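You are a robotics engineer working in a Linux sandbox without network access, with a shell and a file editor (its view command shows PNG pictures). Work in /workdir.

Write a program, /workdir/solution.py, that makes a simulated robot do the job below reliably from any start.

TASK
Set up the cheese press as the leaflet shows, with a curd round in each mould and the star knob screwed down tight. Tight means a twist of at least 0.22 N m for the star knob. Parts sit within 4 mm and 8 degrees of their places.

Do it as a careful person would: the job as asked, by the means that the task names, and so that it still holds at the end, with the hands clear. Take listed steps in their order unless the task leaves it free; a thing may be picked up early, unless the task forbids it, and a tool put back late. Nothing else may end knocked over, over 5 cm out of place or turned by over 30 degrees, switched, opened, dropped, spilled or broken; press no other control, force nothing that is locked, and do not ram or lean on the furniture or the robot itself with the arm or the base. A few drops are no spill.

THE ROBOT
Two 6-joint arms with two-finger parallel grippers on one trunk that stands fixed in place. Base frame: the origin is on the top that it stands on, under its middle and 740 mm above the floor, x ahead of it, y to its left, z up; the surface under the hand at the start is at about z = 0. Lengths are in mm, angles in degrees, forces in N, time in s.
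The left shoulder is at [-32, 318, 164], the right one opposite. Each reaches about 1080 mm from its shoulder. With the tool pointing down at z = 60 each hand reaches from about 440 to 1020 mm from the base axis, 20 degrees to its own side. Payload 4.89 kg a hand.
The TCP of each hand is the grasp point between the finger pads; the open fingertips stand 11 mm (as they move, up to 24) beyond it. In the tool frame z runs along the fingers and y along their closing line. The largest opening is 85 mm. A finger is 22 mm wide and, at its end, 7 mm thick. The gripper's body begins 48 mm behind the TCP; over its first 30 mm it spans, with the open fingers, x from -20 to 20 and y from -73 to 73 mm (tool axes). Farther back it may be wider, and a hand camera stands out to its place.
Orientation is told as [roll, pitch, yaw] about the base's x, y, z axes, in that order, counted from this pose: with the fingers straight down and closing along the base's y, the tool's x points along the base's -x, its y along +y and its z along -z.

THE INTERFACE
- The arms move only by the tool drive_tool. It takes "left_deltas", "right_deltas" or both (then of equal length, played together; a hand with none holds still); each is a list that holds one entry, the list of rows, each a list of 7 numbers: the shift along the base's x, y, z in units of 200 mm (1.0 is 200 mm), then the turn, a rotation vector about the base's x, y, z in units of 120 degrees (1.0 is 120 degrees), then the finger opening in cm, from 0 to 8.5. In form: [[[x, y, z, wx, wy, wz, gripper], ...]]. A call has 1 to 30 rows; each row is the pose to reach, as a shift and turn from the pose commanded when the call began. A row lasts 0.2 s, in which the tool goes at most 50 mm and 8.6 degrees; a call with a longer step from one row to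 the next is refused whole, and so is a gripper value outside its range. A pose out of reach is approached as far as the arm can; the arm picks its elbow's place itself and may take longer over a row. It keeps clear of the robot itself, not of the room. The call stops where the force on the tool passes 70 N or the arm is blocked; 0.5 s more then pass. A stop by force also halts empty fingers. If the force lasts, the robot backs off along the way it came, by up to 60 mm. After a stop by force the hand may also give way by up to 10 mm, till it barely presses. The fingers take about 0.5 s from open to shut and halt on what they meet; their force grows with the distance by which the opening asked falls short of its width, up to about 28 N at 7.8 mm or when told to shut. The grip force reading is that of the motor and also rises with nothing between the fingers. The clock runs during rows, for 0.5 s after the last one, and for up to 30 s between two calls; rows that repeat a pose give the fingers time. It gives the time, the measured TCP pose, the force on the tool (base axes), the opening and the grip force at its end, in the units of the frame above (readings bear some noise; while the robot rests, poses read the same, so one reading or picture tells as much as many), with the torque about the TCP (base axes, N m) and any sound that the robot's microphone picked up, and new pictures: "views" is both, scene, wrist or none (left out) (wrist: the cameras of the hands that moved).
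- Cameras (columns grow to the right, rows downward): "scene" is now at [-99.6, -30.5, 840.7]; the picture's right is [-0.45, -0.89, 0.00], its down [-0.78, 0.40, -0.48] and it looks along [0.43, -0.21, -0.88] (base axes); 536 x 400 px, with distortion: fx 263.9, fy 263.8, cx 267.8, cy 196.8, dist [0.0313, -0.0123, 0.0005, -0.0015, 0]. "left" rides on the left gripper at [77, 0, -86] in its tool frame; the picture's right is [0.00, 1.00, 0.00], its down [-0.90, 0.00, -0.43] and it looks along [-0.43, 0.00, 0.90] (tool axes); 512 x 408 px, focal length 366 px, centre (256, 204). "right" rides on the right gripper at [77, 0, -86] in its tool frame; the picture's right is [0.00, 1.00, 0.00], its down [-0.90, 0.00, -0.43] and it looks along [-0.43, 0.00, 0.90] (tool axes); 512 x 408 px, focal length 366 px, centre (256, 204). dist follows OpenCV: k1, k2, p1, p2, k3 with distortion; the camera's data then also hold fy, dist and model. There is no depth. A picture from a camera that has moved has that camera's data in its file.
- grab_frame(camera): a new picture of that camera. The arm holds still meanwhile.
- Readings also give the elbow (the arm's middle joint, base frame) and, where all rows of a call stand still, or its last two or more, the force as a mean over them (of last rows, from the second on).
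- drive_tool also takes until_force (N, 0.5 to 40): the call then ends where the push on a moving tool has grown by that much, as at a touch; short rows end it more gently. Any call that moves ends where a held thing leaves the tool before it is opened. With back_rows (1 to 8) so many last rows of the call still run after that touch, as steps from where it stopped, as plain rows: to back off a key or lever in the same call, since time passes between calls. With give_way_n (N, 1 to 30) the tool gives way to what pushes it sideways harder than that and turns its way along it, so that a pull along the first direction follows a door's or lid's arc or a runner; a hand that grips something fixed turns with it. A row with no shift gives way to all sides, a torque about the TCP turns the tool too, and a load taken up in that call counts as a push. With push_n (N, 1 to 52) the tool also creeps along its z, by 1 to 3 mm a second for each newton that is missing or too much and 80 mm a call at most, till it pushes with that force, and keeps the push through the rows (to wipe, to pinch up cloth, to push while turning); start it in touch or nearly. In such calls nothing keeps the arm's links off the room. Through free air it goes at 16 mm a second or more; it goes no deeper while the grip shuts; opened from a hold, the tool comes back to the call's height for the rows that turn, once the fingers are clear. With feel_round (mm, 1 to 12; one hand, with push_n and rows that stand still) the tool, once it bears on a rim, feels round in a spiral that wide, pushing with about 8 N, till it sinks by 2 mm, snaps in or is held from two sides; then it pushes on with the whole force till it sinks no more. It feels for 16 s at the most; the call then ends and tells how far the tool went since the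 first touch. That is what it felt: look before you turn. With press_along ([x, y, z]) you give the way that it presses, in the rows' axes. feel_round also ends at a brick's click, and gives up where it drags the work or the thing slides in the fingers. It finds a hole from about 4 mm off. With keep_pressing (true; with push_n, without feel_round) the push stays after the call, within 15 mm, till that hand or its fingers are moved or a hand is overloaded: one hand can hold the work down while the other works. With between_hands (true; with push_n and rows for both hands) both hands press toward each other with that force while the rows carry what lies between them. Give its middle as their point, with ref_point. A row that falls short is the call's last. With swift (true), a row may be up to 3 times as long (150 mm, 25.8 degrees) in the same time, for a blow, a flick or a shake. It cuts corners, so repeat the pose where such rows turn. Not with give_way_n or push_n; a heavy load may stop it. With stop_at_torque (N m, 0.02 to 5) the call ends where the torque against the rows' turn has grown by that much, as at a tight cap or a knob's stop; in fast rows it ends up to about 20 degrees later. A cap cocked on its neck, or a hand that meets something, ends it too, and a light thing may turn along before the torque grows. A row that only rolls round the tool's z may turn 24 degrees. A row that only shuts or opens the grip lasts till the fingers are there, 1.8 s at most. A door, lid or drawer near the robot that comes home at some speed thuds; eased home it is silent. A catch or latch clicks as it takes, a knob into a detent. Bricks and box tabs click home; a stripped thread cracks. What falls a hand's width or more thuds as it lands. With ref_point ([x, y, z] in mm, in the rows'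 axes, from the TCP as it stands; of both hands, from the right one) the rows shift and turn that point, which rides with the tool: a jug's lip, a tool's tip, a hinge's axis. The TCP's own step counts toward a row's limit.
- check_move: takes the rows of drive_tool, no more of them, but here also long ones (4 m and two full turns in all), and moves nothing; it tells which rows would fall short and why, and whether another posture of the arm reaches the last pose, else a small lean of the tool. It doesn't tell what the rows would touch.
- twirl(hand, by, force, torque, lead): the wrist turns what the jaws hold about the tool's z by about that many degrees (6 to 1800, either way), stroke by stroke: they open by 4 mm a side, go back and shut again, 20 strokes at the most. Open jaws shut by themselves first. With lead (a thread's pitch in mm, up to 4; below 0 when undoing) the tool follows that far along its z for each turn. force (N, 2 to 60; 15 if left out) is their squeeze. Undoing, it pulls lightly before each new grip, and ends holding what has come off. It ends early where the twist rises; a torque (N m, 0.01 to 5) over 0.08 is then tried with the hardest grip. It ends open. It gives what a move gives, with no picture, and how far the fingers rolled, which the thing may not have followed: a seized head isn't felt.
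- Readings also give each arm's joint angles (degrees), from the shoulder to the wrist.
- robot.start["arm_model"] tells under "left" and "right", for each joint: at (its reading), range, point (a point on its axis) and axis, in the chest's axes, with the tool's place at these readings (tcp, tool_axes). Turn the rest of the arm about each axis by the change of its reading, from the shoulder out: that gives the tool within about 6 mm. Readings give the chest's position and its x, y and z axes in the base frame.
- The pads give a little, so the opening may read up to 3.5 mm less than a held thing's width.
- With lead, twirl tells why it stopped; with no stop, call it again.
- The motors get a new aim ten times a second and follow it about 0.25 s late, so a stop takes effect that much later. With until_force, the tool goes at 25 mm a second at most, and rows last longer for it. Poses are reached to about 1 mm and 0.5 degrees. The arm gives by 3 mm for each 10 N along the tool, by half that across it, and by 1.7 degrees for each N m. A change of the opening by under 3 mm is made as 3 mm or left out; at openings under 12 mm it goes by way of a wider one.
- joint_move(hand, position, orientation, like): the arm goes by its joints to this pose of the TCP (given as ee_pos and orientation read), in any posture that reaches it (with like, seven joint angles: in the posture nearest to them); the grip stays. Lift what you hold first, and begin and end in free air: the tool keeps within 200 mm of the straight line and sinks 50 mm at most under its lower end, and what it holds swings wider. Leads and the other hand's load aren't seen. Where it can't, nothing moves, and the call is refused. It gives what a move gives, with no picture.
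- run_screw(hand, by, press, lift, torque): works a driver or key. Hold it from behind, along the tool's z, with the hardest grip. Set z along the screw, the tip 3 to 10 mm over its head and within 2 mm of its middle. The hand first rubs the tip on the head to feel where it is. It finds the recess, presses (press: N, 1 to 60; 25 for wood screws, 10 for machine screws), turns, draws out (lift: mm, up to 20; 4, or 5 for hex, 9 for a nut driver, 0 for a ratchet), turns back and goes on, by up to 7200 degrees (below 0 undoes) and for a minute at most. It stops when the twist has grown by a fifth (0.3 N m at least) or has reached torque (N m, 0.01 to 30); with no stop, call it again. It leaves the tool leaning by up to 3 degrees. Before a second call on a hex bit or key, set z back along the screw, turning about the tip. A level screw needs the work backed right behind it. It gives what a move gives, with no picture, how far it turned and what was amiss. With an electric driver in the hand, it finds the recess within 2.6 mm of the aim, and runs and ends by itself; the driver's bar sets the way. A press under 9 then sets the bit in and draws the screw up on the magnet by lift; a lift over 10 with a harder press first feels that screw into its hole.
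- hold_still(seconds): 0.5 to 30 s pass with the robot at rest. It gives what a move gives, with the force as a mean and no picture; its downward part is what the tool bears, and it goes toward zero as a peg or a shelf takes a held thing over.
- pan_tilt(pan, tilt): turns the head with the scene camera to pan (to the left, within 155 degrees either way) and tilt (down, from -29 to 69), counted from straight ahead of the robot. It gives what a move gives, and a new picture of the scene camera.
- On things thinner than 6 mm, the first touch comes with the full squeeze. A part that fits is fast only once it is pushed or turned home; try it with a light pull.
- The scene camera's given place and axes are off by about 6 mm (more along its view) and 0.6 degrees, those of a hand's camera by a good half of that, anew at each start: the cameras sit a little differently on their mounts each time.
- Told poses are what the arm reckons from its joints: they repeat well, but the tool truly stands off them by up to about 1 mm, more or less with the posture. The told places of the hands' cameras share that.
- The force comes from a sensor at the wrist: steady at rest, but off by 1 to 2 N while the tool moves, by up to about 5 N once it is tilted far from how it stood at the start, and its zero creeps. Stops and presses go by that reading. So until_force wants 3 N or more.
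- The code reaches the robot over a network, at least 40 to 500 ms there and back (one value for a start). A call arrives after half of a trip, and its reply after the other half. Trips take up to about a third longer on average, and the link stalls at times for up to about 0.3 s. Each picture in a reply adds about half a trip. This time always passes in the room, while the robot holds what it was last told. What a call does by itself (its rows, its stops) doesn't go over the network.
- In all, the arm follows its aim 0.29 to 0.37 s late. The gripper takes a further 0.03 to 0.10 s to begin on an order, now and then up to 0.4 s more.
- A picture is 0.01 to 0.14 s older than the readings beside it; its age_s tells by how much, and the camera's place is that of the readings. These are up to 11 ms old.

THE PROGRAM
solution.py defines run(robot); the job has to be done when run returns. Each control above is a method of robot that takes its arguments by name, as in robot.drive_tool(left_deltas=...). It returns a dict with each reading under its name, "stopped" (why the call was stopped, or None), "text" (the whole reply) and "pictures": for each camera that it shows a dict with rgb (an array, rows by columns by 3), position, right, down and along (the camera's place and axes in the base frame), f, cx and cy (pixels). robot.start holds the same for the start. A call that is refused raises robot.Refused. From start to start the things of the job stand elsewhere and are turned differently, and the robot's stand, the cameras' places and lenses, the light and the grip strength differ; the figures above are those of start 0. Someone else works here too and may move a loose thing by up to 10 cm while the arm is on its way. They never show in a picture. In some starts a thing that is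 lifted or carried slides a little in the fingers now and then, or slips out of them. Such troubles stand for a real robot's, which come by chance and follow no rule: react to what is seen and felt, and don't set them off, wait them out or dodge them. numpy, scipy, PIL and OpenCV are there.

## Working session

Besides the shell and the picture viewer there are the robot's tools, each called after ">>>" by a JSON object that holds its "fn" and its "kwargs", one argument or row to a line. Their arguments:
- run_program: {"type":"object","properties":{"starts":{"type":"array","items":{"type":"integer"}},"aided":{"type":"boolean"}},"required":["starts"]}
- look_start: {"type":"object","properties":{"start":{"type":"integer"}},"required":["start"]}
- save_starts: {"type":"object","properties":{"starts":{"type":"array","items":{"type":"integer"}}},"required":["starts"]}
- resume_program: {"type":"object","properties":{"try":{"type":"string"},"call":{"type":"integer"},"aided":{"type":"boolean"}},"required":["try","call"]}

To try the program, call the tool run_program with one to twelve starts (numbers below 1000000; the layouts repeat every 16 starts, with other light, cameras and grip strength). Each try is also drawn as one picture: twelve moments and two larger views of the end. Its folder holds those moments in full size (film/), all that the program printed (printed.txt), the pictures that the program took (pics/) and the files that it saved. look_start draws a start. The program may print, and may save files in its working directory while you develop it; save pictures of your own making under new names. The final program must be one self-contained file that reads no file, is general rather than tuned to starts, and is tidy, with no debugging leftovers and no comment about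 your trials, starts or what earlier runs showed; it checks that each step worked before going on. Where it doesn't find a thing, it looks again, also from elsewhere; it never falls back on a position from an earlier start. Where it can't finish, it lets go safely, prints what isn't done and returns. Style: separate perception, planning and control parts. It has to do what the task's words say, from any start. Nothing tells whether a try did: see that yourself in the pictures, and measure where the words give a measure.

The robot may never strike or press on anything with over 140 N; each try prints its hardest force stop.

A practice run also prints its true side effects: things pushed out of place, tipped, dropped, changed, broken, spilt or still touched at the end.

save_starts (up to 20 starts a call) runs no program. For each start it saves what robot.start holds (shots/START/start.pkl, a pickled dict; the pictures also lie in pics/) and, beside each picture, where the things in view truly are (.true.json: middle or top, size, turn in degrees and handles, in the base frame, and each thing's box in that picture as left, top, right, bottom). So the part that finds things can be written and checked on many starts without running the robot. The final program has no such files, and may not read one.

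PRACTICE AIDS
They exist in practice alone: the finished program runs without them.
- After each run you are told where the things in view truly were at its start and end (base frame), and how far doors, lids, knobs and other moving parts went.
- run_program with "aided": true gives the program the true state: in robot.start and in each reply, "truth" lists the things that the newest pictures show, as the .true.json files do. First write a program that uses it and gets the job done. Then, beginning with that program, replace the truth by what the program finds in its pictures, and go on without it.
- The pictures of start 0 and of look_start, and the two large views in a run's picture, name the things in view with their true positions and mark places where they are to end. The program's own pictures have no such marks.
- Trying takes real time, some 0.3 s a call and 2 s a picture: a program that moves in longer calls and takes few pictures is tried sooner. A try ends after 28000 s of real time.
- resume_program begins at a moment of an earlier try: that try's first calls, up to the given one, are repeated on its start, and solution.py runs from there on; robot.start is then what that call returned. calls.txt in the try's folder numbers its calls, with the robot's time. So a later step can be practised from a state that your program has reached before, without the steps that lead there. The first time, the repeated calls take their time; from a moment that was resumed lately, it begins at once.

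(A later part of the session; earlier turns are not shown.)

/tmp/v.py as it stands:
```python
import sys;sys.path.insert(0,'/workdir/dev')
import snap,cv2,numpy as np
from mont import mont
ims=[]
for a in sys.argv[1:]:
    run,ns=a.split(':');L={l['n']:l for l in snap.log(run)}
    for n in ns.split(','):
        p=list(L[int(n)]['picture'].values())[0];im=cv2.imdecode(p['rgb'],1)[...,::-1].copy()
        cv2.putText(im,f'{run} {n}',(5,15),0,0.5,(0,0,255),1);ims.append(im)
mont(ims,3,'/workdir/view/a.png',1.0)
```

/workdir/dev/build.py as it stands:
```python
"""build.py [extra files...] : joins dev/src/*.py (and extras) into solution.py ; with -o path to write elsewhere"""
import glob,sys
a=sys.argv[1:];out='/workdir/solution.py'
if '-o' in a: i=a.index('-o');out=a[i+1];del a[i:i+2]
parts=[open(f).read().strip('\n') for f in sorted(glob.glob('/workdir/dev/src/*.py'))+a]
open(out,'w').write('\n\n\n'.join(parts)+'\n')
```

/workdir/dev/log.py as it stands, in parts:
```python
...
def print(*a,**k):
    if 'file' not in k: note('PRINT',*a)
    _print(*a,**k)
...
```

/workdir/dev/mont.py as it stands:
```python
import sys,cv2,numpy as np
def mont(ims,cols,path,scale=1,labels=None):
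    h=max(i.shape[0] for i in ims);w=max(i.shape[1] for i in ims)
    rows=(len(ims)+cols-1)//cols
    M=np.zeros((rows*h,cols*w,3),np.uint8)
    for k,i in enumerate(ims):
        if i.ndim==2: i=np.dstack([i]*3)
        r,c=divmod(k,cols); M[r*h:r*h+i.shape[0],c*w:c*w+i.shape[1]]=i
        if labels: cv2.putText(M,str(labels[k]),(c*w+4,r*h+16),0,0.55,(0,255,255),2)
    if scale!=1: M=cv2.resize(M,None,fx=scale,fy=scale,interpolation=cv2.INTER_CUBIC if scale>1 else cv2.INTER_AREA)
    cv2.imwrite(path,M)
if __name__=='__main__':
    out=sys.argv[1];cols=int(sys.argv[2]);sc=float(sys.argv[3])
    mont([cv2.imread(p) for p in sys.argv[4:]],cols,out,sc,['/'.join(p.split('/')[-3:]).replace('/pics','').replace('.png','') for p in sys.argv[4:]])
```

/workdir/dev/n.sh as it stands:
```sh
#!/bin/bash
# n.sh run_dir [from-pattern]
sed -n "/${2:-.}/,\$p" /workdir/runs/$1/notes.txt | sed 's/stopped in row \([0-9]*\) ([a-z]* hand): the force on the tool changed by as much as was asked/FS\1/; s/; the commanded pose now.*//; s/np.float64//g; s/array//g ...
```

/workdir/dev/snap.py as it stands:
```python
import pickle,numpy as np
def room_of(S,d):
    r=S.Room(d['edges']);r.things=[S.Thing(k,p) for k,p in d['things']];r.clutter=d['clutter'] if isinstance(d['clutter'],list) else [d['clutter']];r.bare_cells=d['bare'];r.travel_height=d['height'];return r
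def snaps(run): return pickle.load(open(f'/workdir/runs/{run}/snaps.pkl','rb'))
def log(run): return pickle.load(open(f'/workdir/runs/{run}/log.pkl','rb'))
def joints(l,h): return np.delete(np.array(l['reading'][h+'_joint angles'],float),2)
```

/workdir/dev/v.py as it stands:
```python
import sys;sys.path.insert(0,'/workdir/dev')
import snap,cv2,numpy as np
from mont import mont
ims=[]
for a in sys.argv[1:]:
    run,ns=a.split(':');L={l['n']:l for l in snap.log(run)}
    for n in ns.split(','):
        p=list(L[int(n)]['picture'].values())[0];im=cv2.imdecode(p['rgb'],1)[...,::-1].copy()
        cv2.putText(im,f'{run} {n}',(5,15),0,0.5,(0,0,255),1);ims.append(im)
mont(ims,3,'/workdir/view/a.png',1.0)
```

>>> {"fn": "resume_program", "kwargs": {
  "try": "021_start9",
  "call": 138
}}

```text
start 9: the program ran to its end; ended at 889 s after 186 calls; force stops 0; side effects: none; picture: runs/033_start9/film.png
truly, at the start (base frame, mm): drip pan middle [50.0, -157.0, 12.0], turned 49.0 degrees; cheese mould middle [213.0, -22.0, 28.0], turned 42.0 degrees; curd round middle [453.0, -460.0, 23.0], turned -140.0 degrees; wooden follower middle [461.0, -217.0, 26.0], turned -70.0 degrees; cheese mould middle [238.0, 131.0, 28.0], turned -41.0 degrees; wooden follower middle [422.0, -111.0, 26.0], turned 70.0 degrees; press bar middle [352.0, 54.0, 8.0], turned 62.0 degrees; press spring middle [379.0, -550.0, 15.0], turned -110.0 degrees; thrust washer middle [389.0, -53.0, 5.0], turned 56.0 degrees; star knob middle [571.0, -326.0, 19.0], turned 9.0 degrees; leaflet middle [637.0, 80.0, 133.0], turned -45.0 degrees; press base middle [271.0, -224.0, 91.0], turned -45.0 degrees
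truly, at the end (base frame, mm): drip pan middle [271.0, -224.0, 37.0], turned -48.0 degrees; cheese mould middle [306.0, -262.0, 57.0], turned 70.0 degrees; wooden follower middle [307.0, -261.0, 104.0], turned -60.0 degrees; cheese mould middle [235.0, -185.0, 57.0], turned 107.0 degrees; wooden follower middle [236.0, -185.0, 104.0], turned 68.0 degrees; press bar middle [271.0, -224.0, 120.0], turned -47.0 degrees; press spring middle [271.0, -224.0, 143.0], turned -141.0 degrees; thrust washer middle [271.0, -223.0, 163.0], turned -6.0 degrees; star knob middle [270.0, -224.0, 178.0], turned -103.0 degrees; press base middle [270.0, -224.0, 91.0], turned -47.0 degrees; cheese slate middle [257.0, -442.0, 3.0], turned -75.0 degrees
Setback: the follower is not between the fingers.
The press is set up and its knob is tight.
```

```bash
cd /workdir/dev; ./n.sh 033_start9 . 160 | sed '/STEP follower/,$d'; python3 build.py log.py
```

```text
None STEP curd
None plan curd right 0 -1 30 64
None rest left [0. -5. 40. 35. 90. -118.8] -25
141@356 locate curd [[0.84, 0.84]]
141@356 hover curd 1.8 [453.1 -460.3 -0.8] 0.0
144@363 down 0.78 [0. 0.4 0.9]
145@365 grip {} z 57.3 F [0.1, 0.7, -0.2] T [-0.11, 0.01, 0.03] w 53.2 0.1 
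146@366 grip {} z 57.3 F [0.5, 1.0, -0.2] T [-0.16, 0.05, 0.02] w 49.2 0.0 
147@367 grip {} z 57.5 F [0.4, 0.5, 0.5] T [-0.1, 0.04, 0.03] w 46.4 1.0 
148@369 grip {} z 57.8 F [0.0, 0.7, 1.0] T [-0.11, 0.05, 0.02] w 42.8 1.9 
150@370 held [0.81, 0.71] 2 0.81 [-0.6 -0.7 -0.1] [0. 0.1 0. ] 42.8
152@374 held [0.79, 0.71] 2 0.79 [-0.5 0.5 -0.1] [0. 0. -0.] 42.8
152@374 guides [0.92] [([-0.3, -2. , -0. ])]
155@381 held [0.82, 0.72] 2 0.82 [0.6 -0.3 -0.1] [0. 0.1 0. ] 42.8
157@386 lowered 43.5 0.4
158@387 lowered 30.5 0.2
159@389 lowered 20.5 -0.8
160@391 grip {} z 109.9 F [0.0, 0.8, 0.0] T [-0.13, -0.02, 0.01] w 56.9 0.1 
162@393 placed 1 0.73 [-0.1 -1.1 -0.4] [-0.3 -0.1 -0. ] [0.94]
162@393 STEP curd
162@393 plan curd left -15 1 11 39
162@393 rest right [32. -5. 40. 35. 90. -84.6] -77
165@404 locate curd [[0.82, 0.82]]
165@404 hover curd 1.7 [205.9 -431.4 4.1] 12.4
168@411 down 0.79 [-0.2 0.3 0.9]
169@412 grip {} z 63.6 F [-0.1, -0.1, 0.2] T [-0.01, -0.01, 0.0] w 53.2 0.1 
170@414 grip {} z 63.5 F [0.0, -0.2, 0.1] T [0.0, 0.02, 0.0] w 49.9 0.0 
171@415 grip {} z 64.2 F [-0.3, 0.3, 1.2] T [-0.06, 0.02, 0.0] w 44.9 1.7 
172@416 grip {} z 63.5 F [0.2, 0.0, -0.6] T [-0.03, 0.06, -0.01] w 43.9 1.3 stopped in row 1 (left hand): the held thing left the tool; the commanded pose is no
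174@418 held [0.7, 0.58] 2 0.7 [-0.8 -0.9 0.2] [-0. -0. 0.] 43.9
177@425 held [0.75, 0.66] 2 0.75 [-2. 2. 0.5] [0. -0. -0.] 43.9
177@425 guides [0.94] [([-0.1, -0.3, -0. ])]
180@432 held [0.73, 0.66] 2 0.73 [0. 0.2 -0.1] [0. -0. -0.] 43.9
182@437 lowered 43.5 0.5
183@438 lowered 30.5 -0.2
184@440 lowered 20.5 -0.2
185@442 grip {} z 112.1 F [0.1, 0.3, -0.2] T [-0.08, -0.01, -0.01] w 57.6 0.0 
187@444 placed 1 0.75 [-0.9 -1. -1.1] [-0.1 0.5 0. ] [0.94]
```

```bash
cd /workdir/dev; ./n.sh 032_start27 "STEP curd" 170 | sed -n '20,52p'; python3 -c "
import snap
print([(l['n'],l['tag'][:4]) for l in snap.log('032_start27') if 175<=l['n']<=230])"
```

```text
173@426 STEP curd
173@426 plan curd left 0 1 30 55
173@426 rest right [32. -22. 62. 40. 90. 5.] 16
177@437 locate curd [[0.78, 0.78]]
177@437 hover curd 3.2 [207.2 -396.3 -0.6] 0.0
180@443 down 0.74 [-0.3 -0.3 1. ]
181@444 grip {} z 56.8 F [-0.3, 0.2, -0.1] T [-0.03, -0.06, 0.01] w 53.1 0.0 
182@446 grip {} z 56.8 F [0.0, 0.4, 0.4] T [-0.04, -0.01, 0.02] w 49.9 0.0 
183@447 grip {} z 56.7 F [-0.1, 0.3, 0.5] T [-0.03, 0.0, 0.02] w 47.1 0.5 
184@448 grip {} z 57.4 F [0.4, 0.5, 1.7] T [-0.07, 0.03, 0.02] w 43.2 2.0 
186@450 held [0.74, 0.67] 2 0.74 [-0.2 0.6 -0. ] [0. 0. 0.] 43.2
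187@456 play {} z 282.9 F [-0.3, 0.3, 0.0] T [-0.04, -0.07, 0.01] w 42.3 0.0 stopped in row 23 (left hand): the held thing left the tool; the commanded pose is now the me
187@456 PRINT Setback: the left arm was stopped: stopped in row 23 (left hand): the held thing left the tool; the commanded pose is now the measured one.
188@456 held [0.15, 0.08] 16 0.15 [0.8 -0.9 -0. ] [0. 0. 0.] 42.3
189@458 grip {} z 282.5 F [-0.5, 0.4, 0.1] T [-0.04, -0.1, 0.0] w 57.3 0.1 
189@458 PRINT Setback: the curd has slipped out of the fingers.
190@458 placed 1 0.43 [1.2 -1. 0.1] [0. -0.2 -0. ] [0.06]
197@473 placed 3 0.35 [0.2 -0.1 0.2] [-0.3 -0.3 -0. ] [0.03, 0.06, 0.01]
203@482 locate curd [[0.43, 0.43], [0.62, 0.43]]
203@482 find 150.0 left 3 []
203@482 plan curd left 0 1 30 72
205@486 locate curd [[0.44, 0.44], [0.62, 0.45]]
205@486 PRINT Setback: the curd is not where it was seen.
209@492 locate curd [[0.41, 0.41], [0.61, 0.41]]
209@492 find 150.0 left 2 []
209@492 plan curd left 0 1 30 72
211@495 locate curd [[0.35, 0.35], [0.5, 0.34]]
211@495 PRINT Setback: the curd is not where it was seen.
217@502 locate curd [[0.49, 0.49], [0.68, 0.49]]
217@502 find 150.0 left 3 []
217@502 plan curd left 0 1 29 72
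219@508 locate curd [[0.34, 0.34], [0.49, 0.34]]
219@508 PRINT Setback: the curd is not where it was seen.
[(177, 'reac'), (180, 'take'), (186, 'chec'), (188, 'chec'), (190, 'conf'), (192, 'view'), (195, 'view'), (197, 'view'), (199, 'view'), (201, 'view'), (203, 'view'), (205, 'reac'), (207, 'view'), (209, 'view'), (211, 'reac'), (213, 'view'), (215, 'view'), (217, 'view'), (219, 'reac'), (221, 'view'), (223, 'view'), (225, 'reac'), (227, 'view'), (229, 'view')]
```

```bash
cd /workdir/dev; python3 v.py 032_start27:186,188,199,203,205,211; grep -h "left the tool" ../runs/0*/notes.txt | grep play | sed 's/  */ /g' | awk '{print $5,$(NF-19),$(NF-18),$(NF-17)}' | tr '\n' ';'
```

```text
260.4 stopped in row;107.3 stopped in row;163.5 stopped in row;124.9 stopped in row;146.4 stopped in row;145.9 stopped in row;109.3 stopped in row;114.9 stopped in row;152.6 stopped in row;152.6 stopped in row;134.8 stopped in row;236.2 stopped in row;282.9 stopped in row;
```

View /workdir/view/a.png

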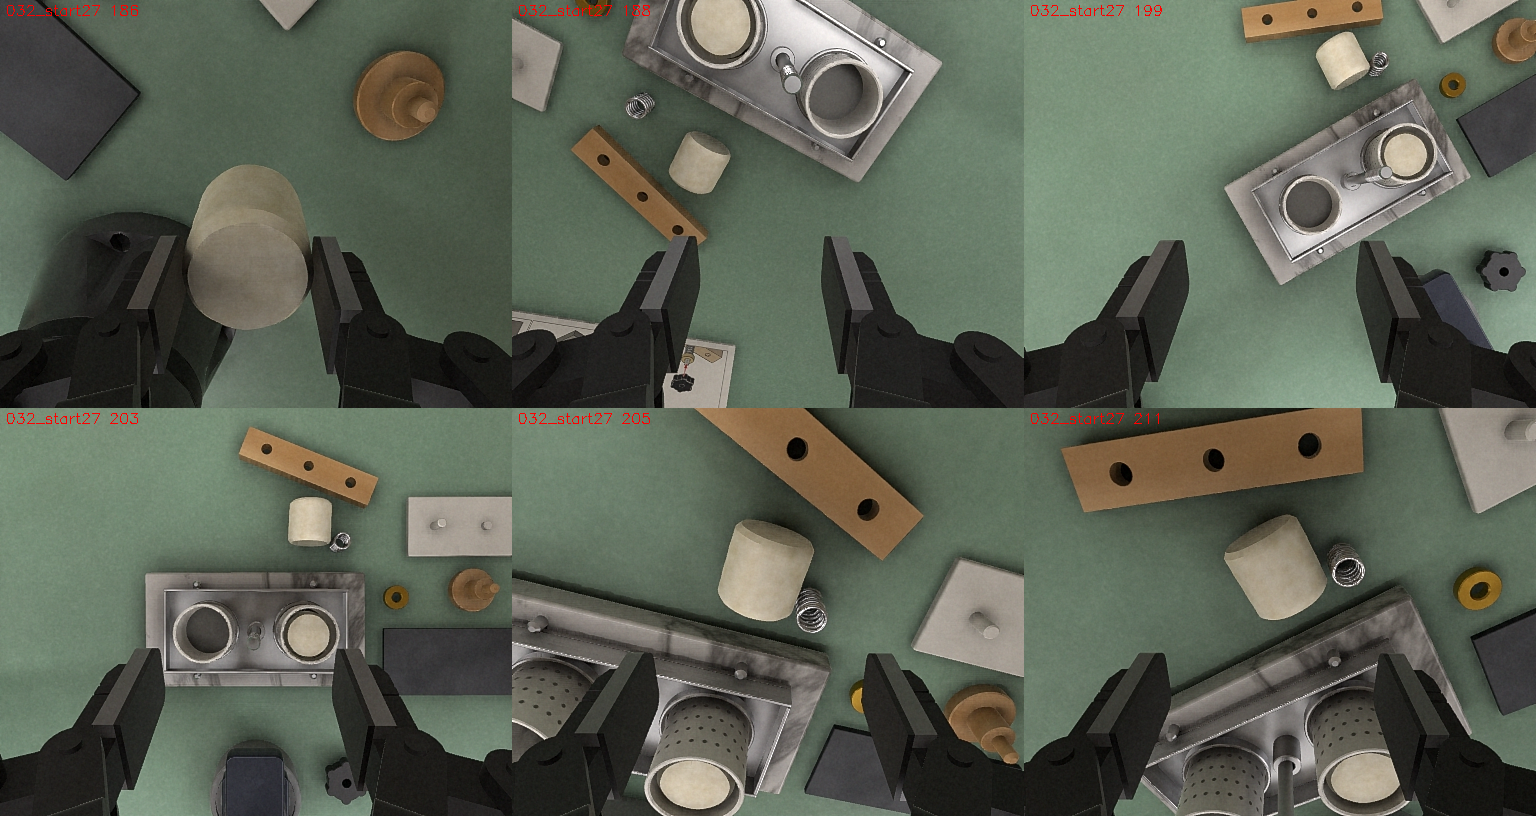

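```bash
cd /workdir; ls; ls dev dev/src; wc -l dev/src/*; ls runs | tail -20
```

```text
dev
pics
runs
shots
solution.py
start0
view
dev:
aid.py
aid_truth.py
build.py
cal10.pkl
cal15.pkl
cal8.pkl
cam.py
data.py
e_orbit.py
e_survey.py
ed.py
fake.py
kin0.py
layouts.py
log.py
mkresume.py
mktruth.py
mont.py
n.sh
ov.py
probe.py
show.py
snap.py
sol.py
solution_021.py
src
t1.py
t10.py
t11.py
t12.py
t13.py
t14.py
t15.py
t16.py
t2.py
t3.py
t4.py
t5.py
t6.py
t7.py
t8.py
t9.py
tmp.py
v.py
x.sh
xctl.py
xg.sh
xlib.py

dev/src:
00_head.py
05_shapes.py
10_view.py
12_fit.py
14_search.py
16_stock.py
20_kin.py
25_room.py
27_survey.py
30_grasp.py
32_press.py
40_control.py
45_moves.py
50_scout.py
55_handle.py
60_job.py
    94 dev/src/00_head.py
   154 dev/src/05_shapes.py
   169 dev/src/10_view.py
   131 dev/src/12_fit.py
   154 dev/src/14_search.py
   221 dev/src/16_stock.py
   129 dev/src/20_kin.py
   167 dev/src/25_room.py
    83 dev/src/27_survey.py
   200 dev/src/30_grasp.py
    45 dev/src/32_press.py
   111 dev/src/40_control.py
    69 dev/src/45_moves.py
    84 dev/src/50_scout.py
   255 dev/src/55_handle.py
   132 dev/src/60_job.py
  2198 total
021_start2
021_start20
021_start27
021_start5
021_start6
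021_start7
021_start8
021_start9
022_start9
023_start9
024_start9
025_start9
026_start9
027_start9
028_start9
029_start8
030_start9
031_start7
032_start27
033_start9
```

```bash
cd /workdir/dev/src; cat 00_head.py 05_shapes.py 10_view.py
```

```text
"""Sets up the cheese press as its leaflet shows."""
from contextlib import contextmanager, suppress
from functools import cached_property
from types import SimpleNamespace

import cv2
import numpy as np
from numpy.linalg import inv as inverse
from scipy import ndimage
from scipy.optimize import linprog
from scipy.sparse.csgraph import dijkstra
from scipy.spatial import cKDTree
from scipy.spatial.transform import Rotation

HANDS = ("left", "right")
OTHER = {"left": "right", "right": "left"}
UP = np.array([0.0, 0.0, 1.0])
WIDE_OPEN = 85.0


class Trouble(Exception):
    """A step did not go as planned."""


class FellShort(Trouble):
    """An arm did not get to where it was sent."""


# =============================================================================
# GEOMETRY: poses are 4 x 4 matrices in the base frame, in mm
# =============================================================================

def dot(a, b):
    return np.einsum("...i,...i->...", a, b)


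def unit(v):
    return v / np.sqrt(dot(v, v))[..., None]


def wrapped(degrees, period=360.0):
    return (degrees + period / 2) % period - period / 2


def shift(x=0.0, y=0.0, z=0.0):
    pose = np.eye(4)
    pose[:3, 3] = x, y, z
    return pose


def turn(x=0.0, y=0.0, z=0.0):
    """A turn by a rotation vector given in degrees."""
    pose = np.eye(4)
    pose[:3, :3] = cv2.Rodrigues(np.radians([x, y, z], dtype=float))[0]
    return pose


def turn_between(start, end):
    """The rotation vector, in degrees and base axes, that takes one pose's axes to another's."""
    return Rotation.from_matrix(end[..., :3, :3] @ np.swapaxes(start[..., :3, :3], -1, -2)).as_rotvec(degrees=True)


def moved(pose, points):
    if pose.ndim == 2:
        return (np.reshape(points, (-1, 3)) @ pose[:3, :3].T + pose[:3, 3]).reshape(np.shape(points))
    return np.einsum("...ij,...j->...i", pose[..., :3, :3], points) + pose[..., :3, 3]


def standing(x, y, z=0.0, yaw=0.0):
    return shift(x, y, z) @ turn(z=yaw)


def yaw_of(pose):
    return np.degrees(np.arctan2(pose[1, 0], pose[0, 0]))


def tilt_of(pose):
    return np.degrees(np.arccos(np.clip(pose[2, 2], -1, 1)))


def pointing_down(yaw=0.0, tilt=0.0):
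    """Tool axes with the camera facing along yaw; a tilt about the closing line raises the camera."""
    return turn(z=yaw) @ turn(y=tilt) @ np.diag([-1.0, 1.0, -1.0, 1.0])


def steps_between(start, end, length=45.0, angle=8.0):
    """Evenly spaced poses along the straight way from one pose (left out) to another."""
    travel, swing = end[:3, 3] - start[:3, 3], turn_between(start, end)
    count = int(max(1, np.ceil(np.linalg.norm(travel) / length), np.ceil(np.linalg.norm(swing) / angle)))
    shares = np.arange(1, count + 1)[:, None] / count
    poses = np.tile(np.eye(4), (count, 1, 1))
    poses[:, :3, :3] = Rotation.from_rotvec(shares * swing, degrees=True).as_matrix() @ start[:3, :3]
    poses[:, :3, 3] = start[:3, 3] + shares * travel
    return poses
# =============================================================================
# SHAPES: each is a set of upright slabs (x, y, half length, half width, radius, bottom, top, bore radius)
# =============================================================================

def disc(radius, bottom, top, x=0.0, y=0.0, bore=0.0):
    return [x, y, 0.0, 0.0, radius, bottom, top, bore]


def block(half_x, half_y, bottom, top, x=0.0, y=0.0):
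    return [x, y, half_x, half_y, 0.0, bottom, top, 0.0]


def leaflet_slabs(count=10):
    """A stepped block round the leaflet and its prop."""
    levels = np.linspace(0, LEAFLET_RIDGE[2], count + 1)
    fronts, backs = (np.linspace(y, LEAFLET_RIDGE[1], count + 1) for y in (LEAFLET_FOOT[1], -LEAFLET_FOOT[1]))
    return [block(LEAFLET_FOOT[0], (back - front) / 2, bottom, top, y=(back + front) / 2)
            for front, back, bottom, top in zip(fronts, backs, levels, levels[1:])]


LEAFLET_FOOT, LEAFLET_RIDGE = np.array([210.0, -96.5, 0.0]), np.array([210.0, 38.0, 265.0])
SEAT_OFFSET = 52.0
POST_TOP = 181.0
SHAPES = {kind: np.array(slabs) for kind, slabs in {
    "base": [block(125, 65, 0, 24), disc(5, 24, POST_TOP - 2), disc(4, 24, POST_TOP)]
            + [disc(3.5, 24, 34, x, y) for x in (-66, 66) for y in (-52, 52)],
    "pan": [block(99, 45, 0, 3), disc(9.7, 3, 24, bore=5.75)]
           + [disc(33, 3, 12, x, bore=32) for x in (-SEAT_OFFSET, SEAT_OFFSET)]
           + [disc(32.5, 3, 9.5, x, bore=30) for x in (-SEAT_OFFSET, SEAT_OFFSET)]
           + [block(100, 1.15, 0, 19.5, y=y) for y in (-44.85, 44.85)]
           + [block(1.15, 46, 0, 19.5, x=x) for x in (-98.85, 98.85)],
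    "mould": [disc(29, 0, 56, bore=26.2), disc(28, 0, 4)],
    "curd": [disc(24, 3, 43), disc(21.3, 0, 46)],
    "follower": [disc(25, 1, 10.7), disc(12, 10.7, 33.5), disc(5, 33.5, 49), disc(2.5, 35, 52)],
    "bar": [block(80, 17, 0, 16), disc(8, 0, 16, bore=5.75)]
           + [disc(8, 0, 16, x, bore=6.25) for x in (-SEAT_OFFSET, SEAT_OFFSET)],
    "spring": [disc(9.7, 0, 29, bore=7.5)],
    "washer": [disc(13.8, 0, 8.7, bore=6.5)],
    "knob": [disc(21, 8, 22, bore=5.5), disc(11, 0, 8, bore=5.5)]
            + [disc(5, 8, 22, 20.5 * np.cos(a), 20.5 * np.sin(a)) for a in np.arange(6) * np.pi / 3],
    "slate": [block(85, 40, 0, 6)],
    "board": [block(90, 35, 0, 7.5)] + [disc(5, 7.5, 28, x) for x in (-60, 0, 60)],
    "leaflet": leaflet_slabs(),
}.items()}
EDGE_SPACING = {kind: float(np.clip((slabs[:, 2] + slabs[:, 4]).max() / 12, 1.2, 4.0)) for kind, slabs in SHAPES.items()}


def finger_reach(opening):
    """How far the fingertips stand beyond the TCP."""
    link = 57.15
    return 24.4 - link + np.sqrt(link ** 2 - (opening / 2 - 5.7) ** 2)


def hand_slabs(narrow, wide=None):
    """The hand in tool axes, with all the room that the fingers sweep between two openings."""
    wide = narrow if wide is None else wide
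    tip, inner, outer = finger_reach(narrow), narrow / 2, wide / 2
    slabs = [block(20, 68, -96, -47), disc(38, -200, -94), block(12, 17, -121, -80, x=-42),
             block(17, 13, -118, -80, x=81), block(16, 8, -124, -98, x=52)]
    for side in (-1, 1):
        for half_x, near, far, back, front in ((11, inner, outer + 7.5, tip - 38, tip),
                                               (10, inner + 5, outer + 14, tip - 46, tip - 6),
                                               (17, inner + 1, outer + 31, -50, tip - 42)):
            slabs.append(block(half_x, (far - near) / 2, back, front, y=side * (far + near) / 2))
    return np.array(slabs)


FINGER_SLABS = slice(5, None)


def slab_distance(points, slabs):
    """Signed distance of points from the nearest of the slabs."""
    p = points[..., None, :]
    dx, dy = np.abs(p[..., 0] - slabs[:, 0]) - slabs[:, 2], np.abs(p[..., 1] - slabs[:, 1]) - slabs[:, 3]
    aside = np.hypot(np.maximum(dx, 0), np.maximum(dy, 0)) + np.minimum(np.maximum(dx, dy), 0) - slabs[:, 4]
    above = np.maximum(slabs[:, 5] - p[..., 2], p[..., 2] - slabs[:, 6])
    outside = np.hypot(np.maximum(aside, 0), np.maximum(above, 0))
    return (outside + np.minimum(np.maximum(aside, above), 0)).min(axis=-1)


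def plan_distance(points, slab):
    """Signed distance of points from a slab's outline, seen from above."""
    return slab_distance(points, np.array([[*slab[:5], -1e4, 1e4]]))


def outline(slab, spacing):
    """Points round a slab's outline, seen from above, and their outward normals."""
    x, y, half_x, half_y, radius = slab[:5]
    if radius:
        count = 4 * max(2, int(np.ceil(np.pi * radius / 2 / spacing)))
        angle = np.arange(count) * 2 * np.pi / count
        normals = np.stack([np.cos(angle), np.sin(angle)], axis=1)
        return radius * normals + (x, y), normals
    points, normals = [], []
    for normal, across, along in (((1, 0), half_x, half_y), ((0, 1), half_y, half_x),
                                  ((-1, 0), half_x, half_y), ((0, -1), half_y, half_x)):
        steps = np.linspace(-along, along, int(np.ceil(2 * along / spacing)) + 1)
        points.append(across * np.array(normal) + steps[:, None] * (-normal[1], normal[0]))
        normals.append(np.tile(normal, (len(steps), 1)))
    return np.vstack(points) + (x, y), np.vstack(normals).astype(float)


def at_height(points, z):
    return np.concatenate([points, np.broadcast_to(z, points.shape[:-1])[..., None]], axis=-1)


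def lattice(*axes):
    return np.stack(np.meshgrid(*axes, indexing="ij"), axis=-1).reshape(-1, len(axes))


def top_face(slab, spacing, inset=0.0):
    """A grid of points on a slab's top, so far inside its outline."""
    steps = [np.arange(-(half // spacing), half // spacing + 1) * spacing for half in slab[2:4] + slab[4]]
    points = at_height(lattice(*steps) + slab[:2], slab[6])
    return points[plan_distance(points, slab) <= -inset]


def skin(slabs, spacing=6.0):
    """Points all over the sides and tops of slabs."""
    points = []
    for slab in np.array(slabs):
        levels = np.linspace(slab[5], slab[6], int(np.ceil((slab[6] - slab[5]) / (2 * spacing))) + 1)
        points += [at_height(outline(slab, spacing)[0], z) for z in levels] + [top_face(slab, 1.7 * spacing)]
    return np.vstack(points)


SKINS = {kind: skin(slabs, 12.0 if kind == "leaflet" else 6.0) for kind, slabs in SHAPES.items()}
MAST_FOOT = np.array([disc(46, 0, 48), block(32, 30, 48, 90), block(90, 27, 88, 106, x=-15), disc(30, 88, 114, -78)])
MAST_SKIN = skin(MAST_FOOT)
MAST_CAPSULES = (np.array([[0.0, 0.0, 100.0], [-130.0, 0.0, 830.0]]),
                 np.array([[-160.0, 0.0, 780.0], [-130.0, 0.0, 900.0]]), np.array([19.0, 110.0]))


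class Thing:
    """Something on the table. Its pose is that of the middle of its underside."""

    def __init__(self, kind, pose):
        self.kind, self.pose = kind, pose

    @property
    def middle(self):
        return moved(self.pose, UP * SKINS[self.kind][:, 2].max() / 2)

    def points(self):
        return moved(self.pose, SKINS[self.kind])

    def capsule(self):
        """The ends and the radius of a capsule that holds it."""
        points = SKINS[self.kind]
        low, high = points.min(axis=0), points.max(axis=0)
        half = np.array([high[0] - high[1] / 2, 0, 0]) * (high[0] > 2 * high[1])
        centre = (low + high) / 2
        radius = np.linalg.norm(points - centre - np.clip(points - centre, -half, half), axis=1).max()
        return moved(self.pose, centre - half), moved(self.pose, centre + half), radius
# =============================================================================
# PERCEPTION: pictures
# =============================================================================

def span(origin, ray, low, high):
    """The stretch of a ray, as shares of its length, that lies between two bounds."""
    ray = np.where(np.abs(ray) < 1e-9, 1e-9, ray)
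    one, other = (low - origin) / ray, (high - origin) / ray
    return np.minimum(one, other), np.maximum(one, other)


def round_span(x, y, along_x, along_y, radius):
    """The stretch of a ray that lies within a circle; it is empty where the ray misses it."""
    square = along_x ** 2 + along_y ** 2 + 1e-9
    middle = -(x * along_x + y * along_y) / square
    half = middle ** 2 - (x ** 2 + y ** 2 - radius ** 2) / square
    half = np.sign(half) * np.sqrt(np.abs(half))
    return middle - half, middle + half


def hidden(eye, points, pose, slabs, grown=0.0):
    """Which points the slabs at a pose hide from an eye."""
    eye, points = moved(inverse(pose), eye), moved(inverse(pose), points)
    ray_x, ray_y, ray_z = np.moveaxis(points - eye, -1, 0)[..., None]
    x, y, half_x, half_y, radius, bottom, top, bore = slabs.T
    x, y = eye[0] - x, eye[1] - y
    flat = span(x, ray_x, -half_x - grown, half_x + grown), span(y, ray_y, -half_y - grown, half_y + grown)
    circle, upright = round_span(x, y, ray_x, ray_y, radius + grown), span(eye[2], ray_z, bottom - grown, top + grown)
    enter = np.maximum(np.where(radius > 0, circle[0], np.maximum(flat[0][0], flat[1][0])), upright[0]).clip(0)
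    leave = np.minimum(np.where(radius > 0, circle[1], np.minimum(flat[0][1], flat[1][1])), upright[1]).clip(None, 1)
    hollow = round_span(x, y, ray_x, ray_y, np.maximum(bore - grown, 0))
    return ((enter < leave) & ~((bore > 0) & (hollow[0] < enter) & (leave < hollow[1]))).any(axis=-1)


def behind_capsules(eye, points, capsules):
    ones, others, radii = capsules
    return (segment_gaps(eye, points[..., None, :], ones, others) < radii + 8).any(axis=-1)


def log_colour(rgb):
    """Two hue coordinates and the brightness, all as logarithms, so that light and colour cast only shift them."""
    red, green, blue = np.moveaxis(np.log(rgb + 6.0), -1, 0)
    return np.stack([red - green, blue - green, green], axis=-1).astype(np.float32)


def table_colour(colours):
    """The commonest green among log colours."""
    red, blue, brightness = np.moveaxis(colours, -1, 0)
    colours = colours[(red + blue < -0.22) & (np.abs(red - blue) < 0.45) & (brightness > 3.4)]
    if len(colours) < 500:
        return None
    usual = np.median(colours, axis=0)
    for _ in range(3):
        usual = np.median(colours[np.linalg.norm(colours[:, :2] - usual[:2], axis=1) < 0.1], axis=0)
    return usual


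class Camera:
    """A camera at one place, with what of the robot stands in its view."""

    def __init__(self, pose, lens, tool=None, opening=WIDE_OPEN, capsules=()):
        self.told, self.lens, self.tool, self.opening = pose, lens, tool, opening
        self.capsules = [MAST_CAPSULES[0][:1], MAST_CAPSULES[1][:1], MAST_CAPSULES[2][:1]]
        for more in capsules:
            self.capsules = [np.concatenate(pair) for pair in zip(self.capsules, more)]
        self.mount = np.eye(4)

    @property
    def pose(self):
        return self.told @ self.mount

    def pixels(self, points):
        """Where points fall in the picture, as column and row."""
        to_camera = inverse(self.pose)
        local = to_camera[:3, :3] @ points.reshape(-1, 3).T + to_camera[:3, 3:]
        flat = local[:2] / np.maximum(local[2], 1e-3)
        if self.lens.bulge[0]:
            square = np.minimum(flat[0] ** 2 + flat[1] ** 2, 2.5)
            flat *= 1 + self.lens.bulge[0] * square + self.lens.bulge[1] * square ** 2
        return (self.lens.focal * flat + self.lens.centre[:, None] - 0.5).T.reshape(*points.shape[:-1], 2)

    def shows(self, points, border=6):
        """Which points are within the picture and not behind the robot."""
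        pixels = self.pixels(points)
        seen = ((pixels > border) & (pixels < self.lens.size - 1 - border)).all(axis=-1)
        eye, points = self.pose[:3, 3], points[seen]
        covered = behind_capsules(eye, points, self.capsules) | hidden(eye, points, np.eye(4), MAST_FOOT, 2.0)
        if self.tool is not None:
            covered |= hidden(eye, points, self.tool, hand_slabs(self.opening)[FINGER_SLABS], 1.5)
        seen[seen] = ~covered
        return seen


def camera_of(picture):
    """The told pose and the lens of the camera that took a picture."""
    pose = shift(*picture["position"])
    pose[:3, :3] = Rotation.from_matrix(np.transpose([picture[axis] for axis in ("right", "down", "along")])).as_matrix()
    lens = SimpleNamespace(focal=picture["f"], centre=np.array([picture["cx"], picture["cy"]]),
                           bulge=picture.get("dist", (0.0, 0.0)), size=np.array(picture["rgb"].shape[1::-1]))
    return pose, lens


def sample(image, pixels):
    """An image's values at pixel places of any shape."""
    count = pixels.size // 2
    rows = np.zeros((count // 1024 + 1, 1024, 2), np.float32)
    rows.reshape(-1, 2)[:count] = pixels.reshape(-1, 2).clip(-2, 4000)
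    values = cv2.remap(image, rows, None, cv2.INTER_LINEAR, borderMode=cv2.BORDER_REPLICATE)
    return values.reshape(-1, *image.shape[2:])[:count].reshape(pixels.shape[:-1] + image.shape[2:])


class View(Camera):
    """A picture, also as log colours counted from the table's, with its camera."""

    def __init__(self, rgb, colours, pose, lens, **surroundings):
        super().__init__(pose, lens, **surroundings)
        self.rgb, self.colours = rgb, colours

    @cached_property
    def ground(self):
        """A coarse grid over the picture, cast onto the table, and where the robot leaves it in sight."""
        columns, rows = (np.arange(2.0, size, 4) for size in self.lens.size)
        flat = (np.dstack(np.meshgrid(columns, rows)) - self.lens.centre) / self.lens.focal
        eye, rays = self.pose[:3, 3], at_height(flat, 1.0) @ self.pose[:3, :3].T
        points = eye - rays * eye[2] / np.minimum(rays[..., 2:], -0.1)
        return points, self.shows(points, 3)

    def bare(self, points):
        """Which points have the table's colour."""
        colours = sample(self.colours, self.pixels(points))
        return (np.linalg.norm(colours[..., :2], axis=-1) < 0.13) & (np.abs(colours[..., 2]) < 0.9)


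class Optics:
    """What is known of one camera: its lens, its place on the hand and how the table looks to it."""

    def __init__(self, picture, tool):
        pose, self.lens = camera_of(picture)
        self.camera_in_tool, self.mount, self.tables = inverse(tool) @ pose, np.eye(4), []

    def view(self, picture, **surroundings):
        rgb = cv2.GaussianBlur(picture["rgb"].astype(np.float32), (0, 0), 0.7)
        colours = log_colour(rgb)
        self.tables += [table for table in [table_colour(colours[::3, ::3])] if table is not None]
        view = View(rgb, colours - np.median(self.tables or [np.float32(0)], axis=0), *camera_of(picture), **surroundings)
        view.mount = self.mount
        return view


def find_table(views):
    """The table's edges as rows (outward x, outward y, distance from the origin)."""
    steps = np.arange(-1500.0, 1501.0, 10.0)
    cells = lattice(steps, steps)
    shown = [view.shows(at_height(cells, 0.0), 2) for view in views]
    bare = np.any([seen & view.bare(at_height(cells, 0.0)) for view, seen in zip(views, shown)], axis=0)
    foreign = cells[np.any(shown, axis=0) & ~bare]
    bare = ndimage.binary_opening(bare.reshape(len(steps), -1), np.ones((4, 4)))
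    labels, _ = ndimage.label(ndimage.binary_dilation(bare, iterations=6))
    sizes = np.bincount(labels[bare], minlength=1)
    table = cells[(bare & (sizes[labels] > 0.15 * sizes.max())).ravel()]
    if len(table) < 2000:
        raise Trouble("the table was not found")

    def edges_at(degrees):
        angles = np.radians(degrees + 90.0 * np.arange(4))
        outward = np.stack([np.cos(angles), np.sin(angles)], axis=1)
        return np.column_stack([outward, (table @ outward.T).max(axis=0)])

    return min(map(edges_at, range(90)), key=lambda edges: (foreign @ edges[:, :2].T < edges[:, 2]).all(axis=1).sum())
```

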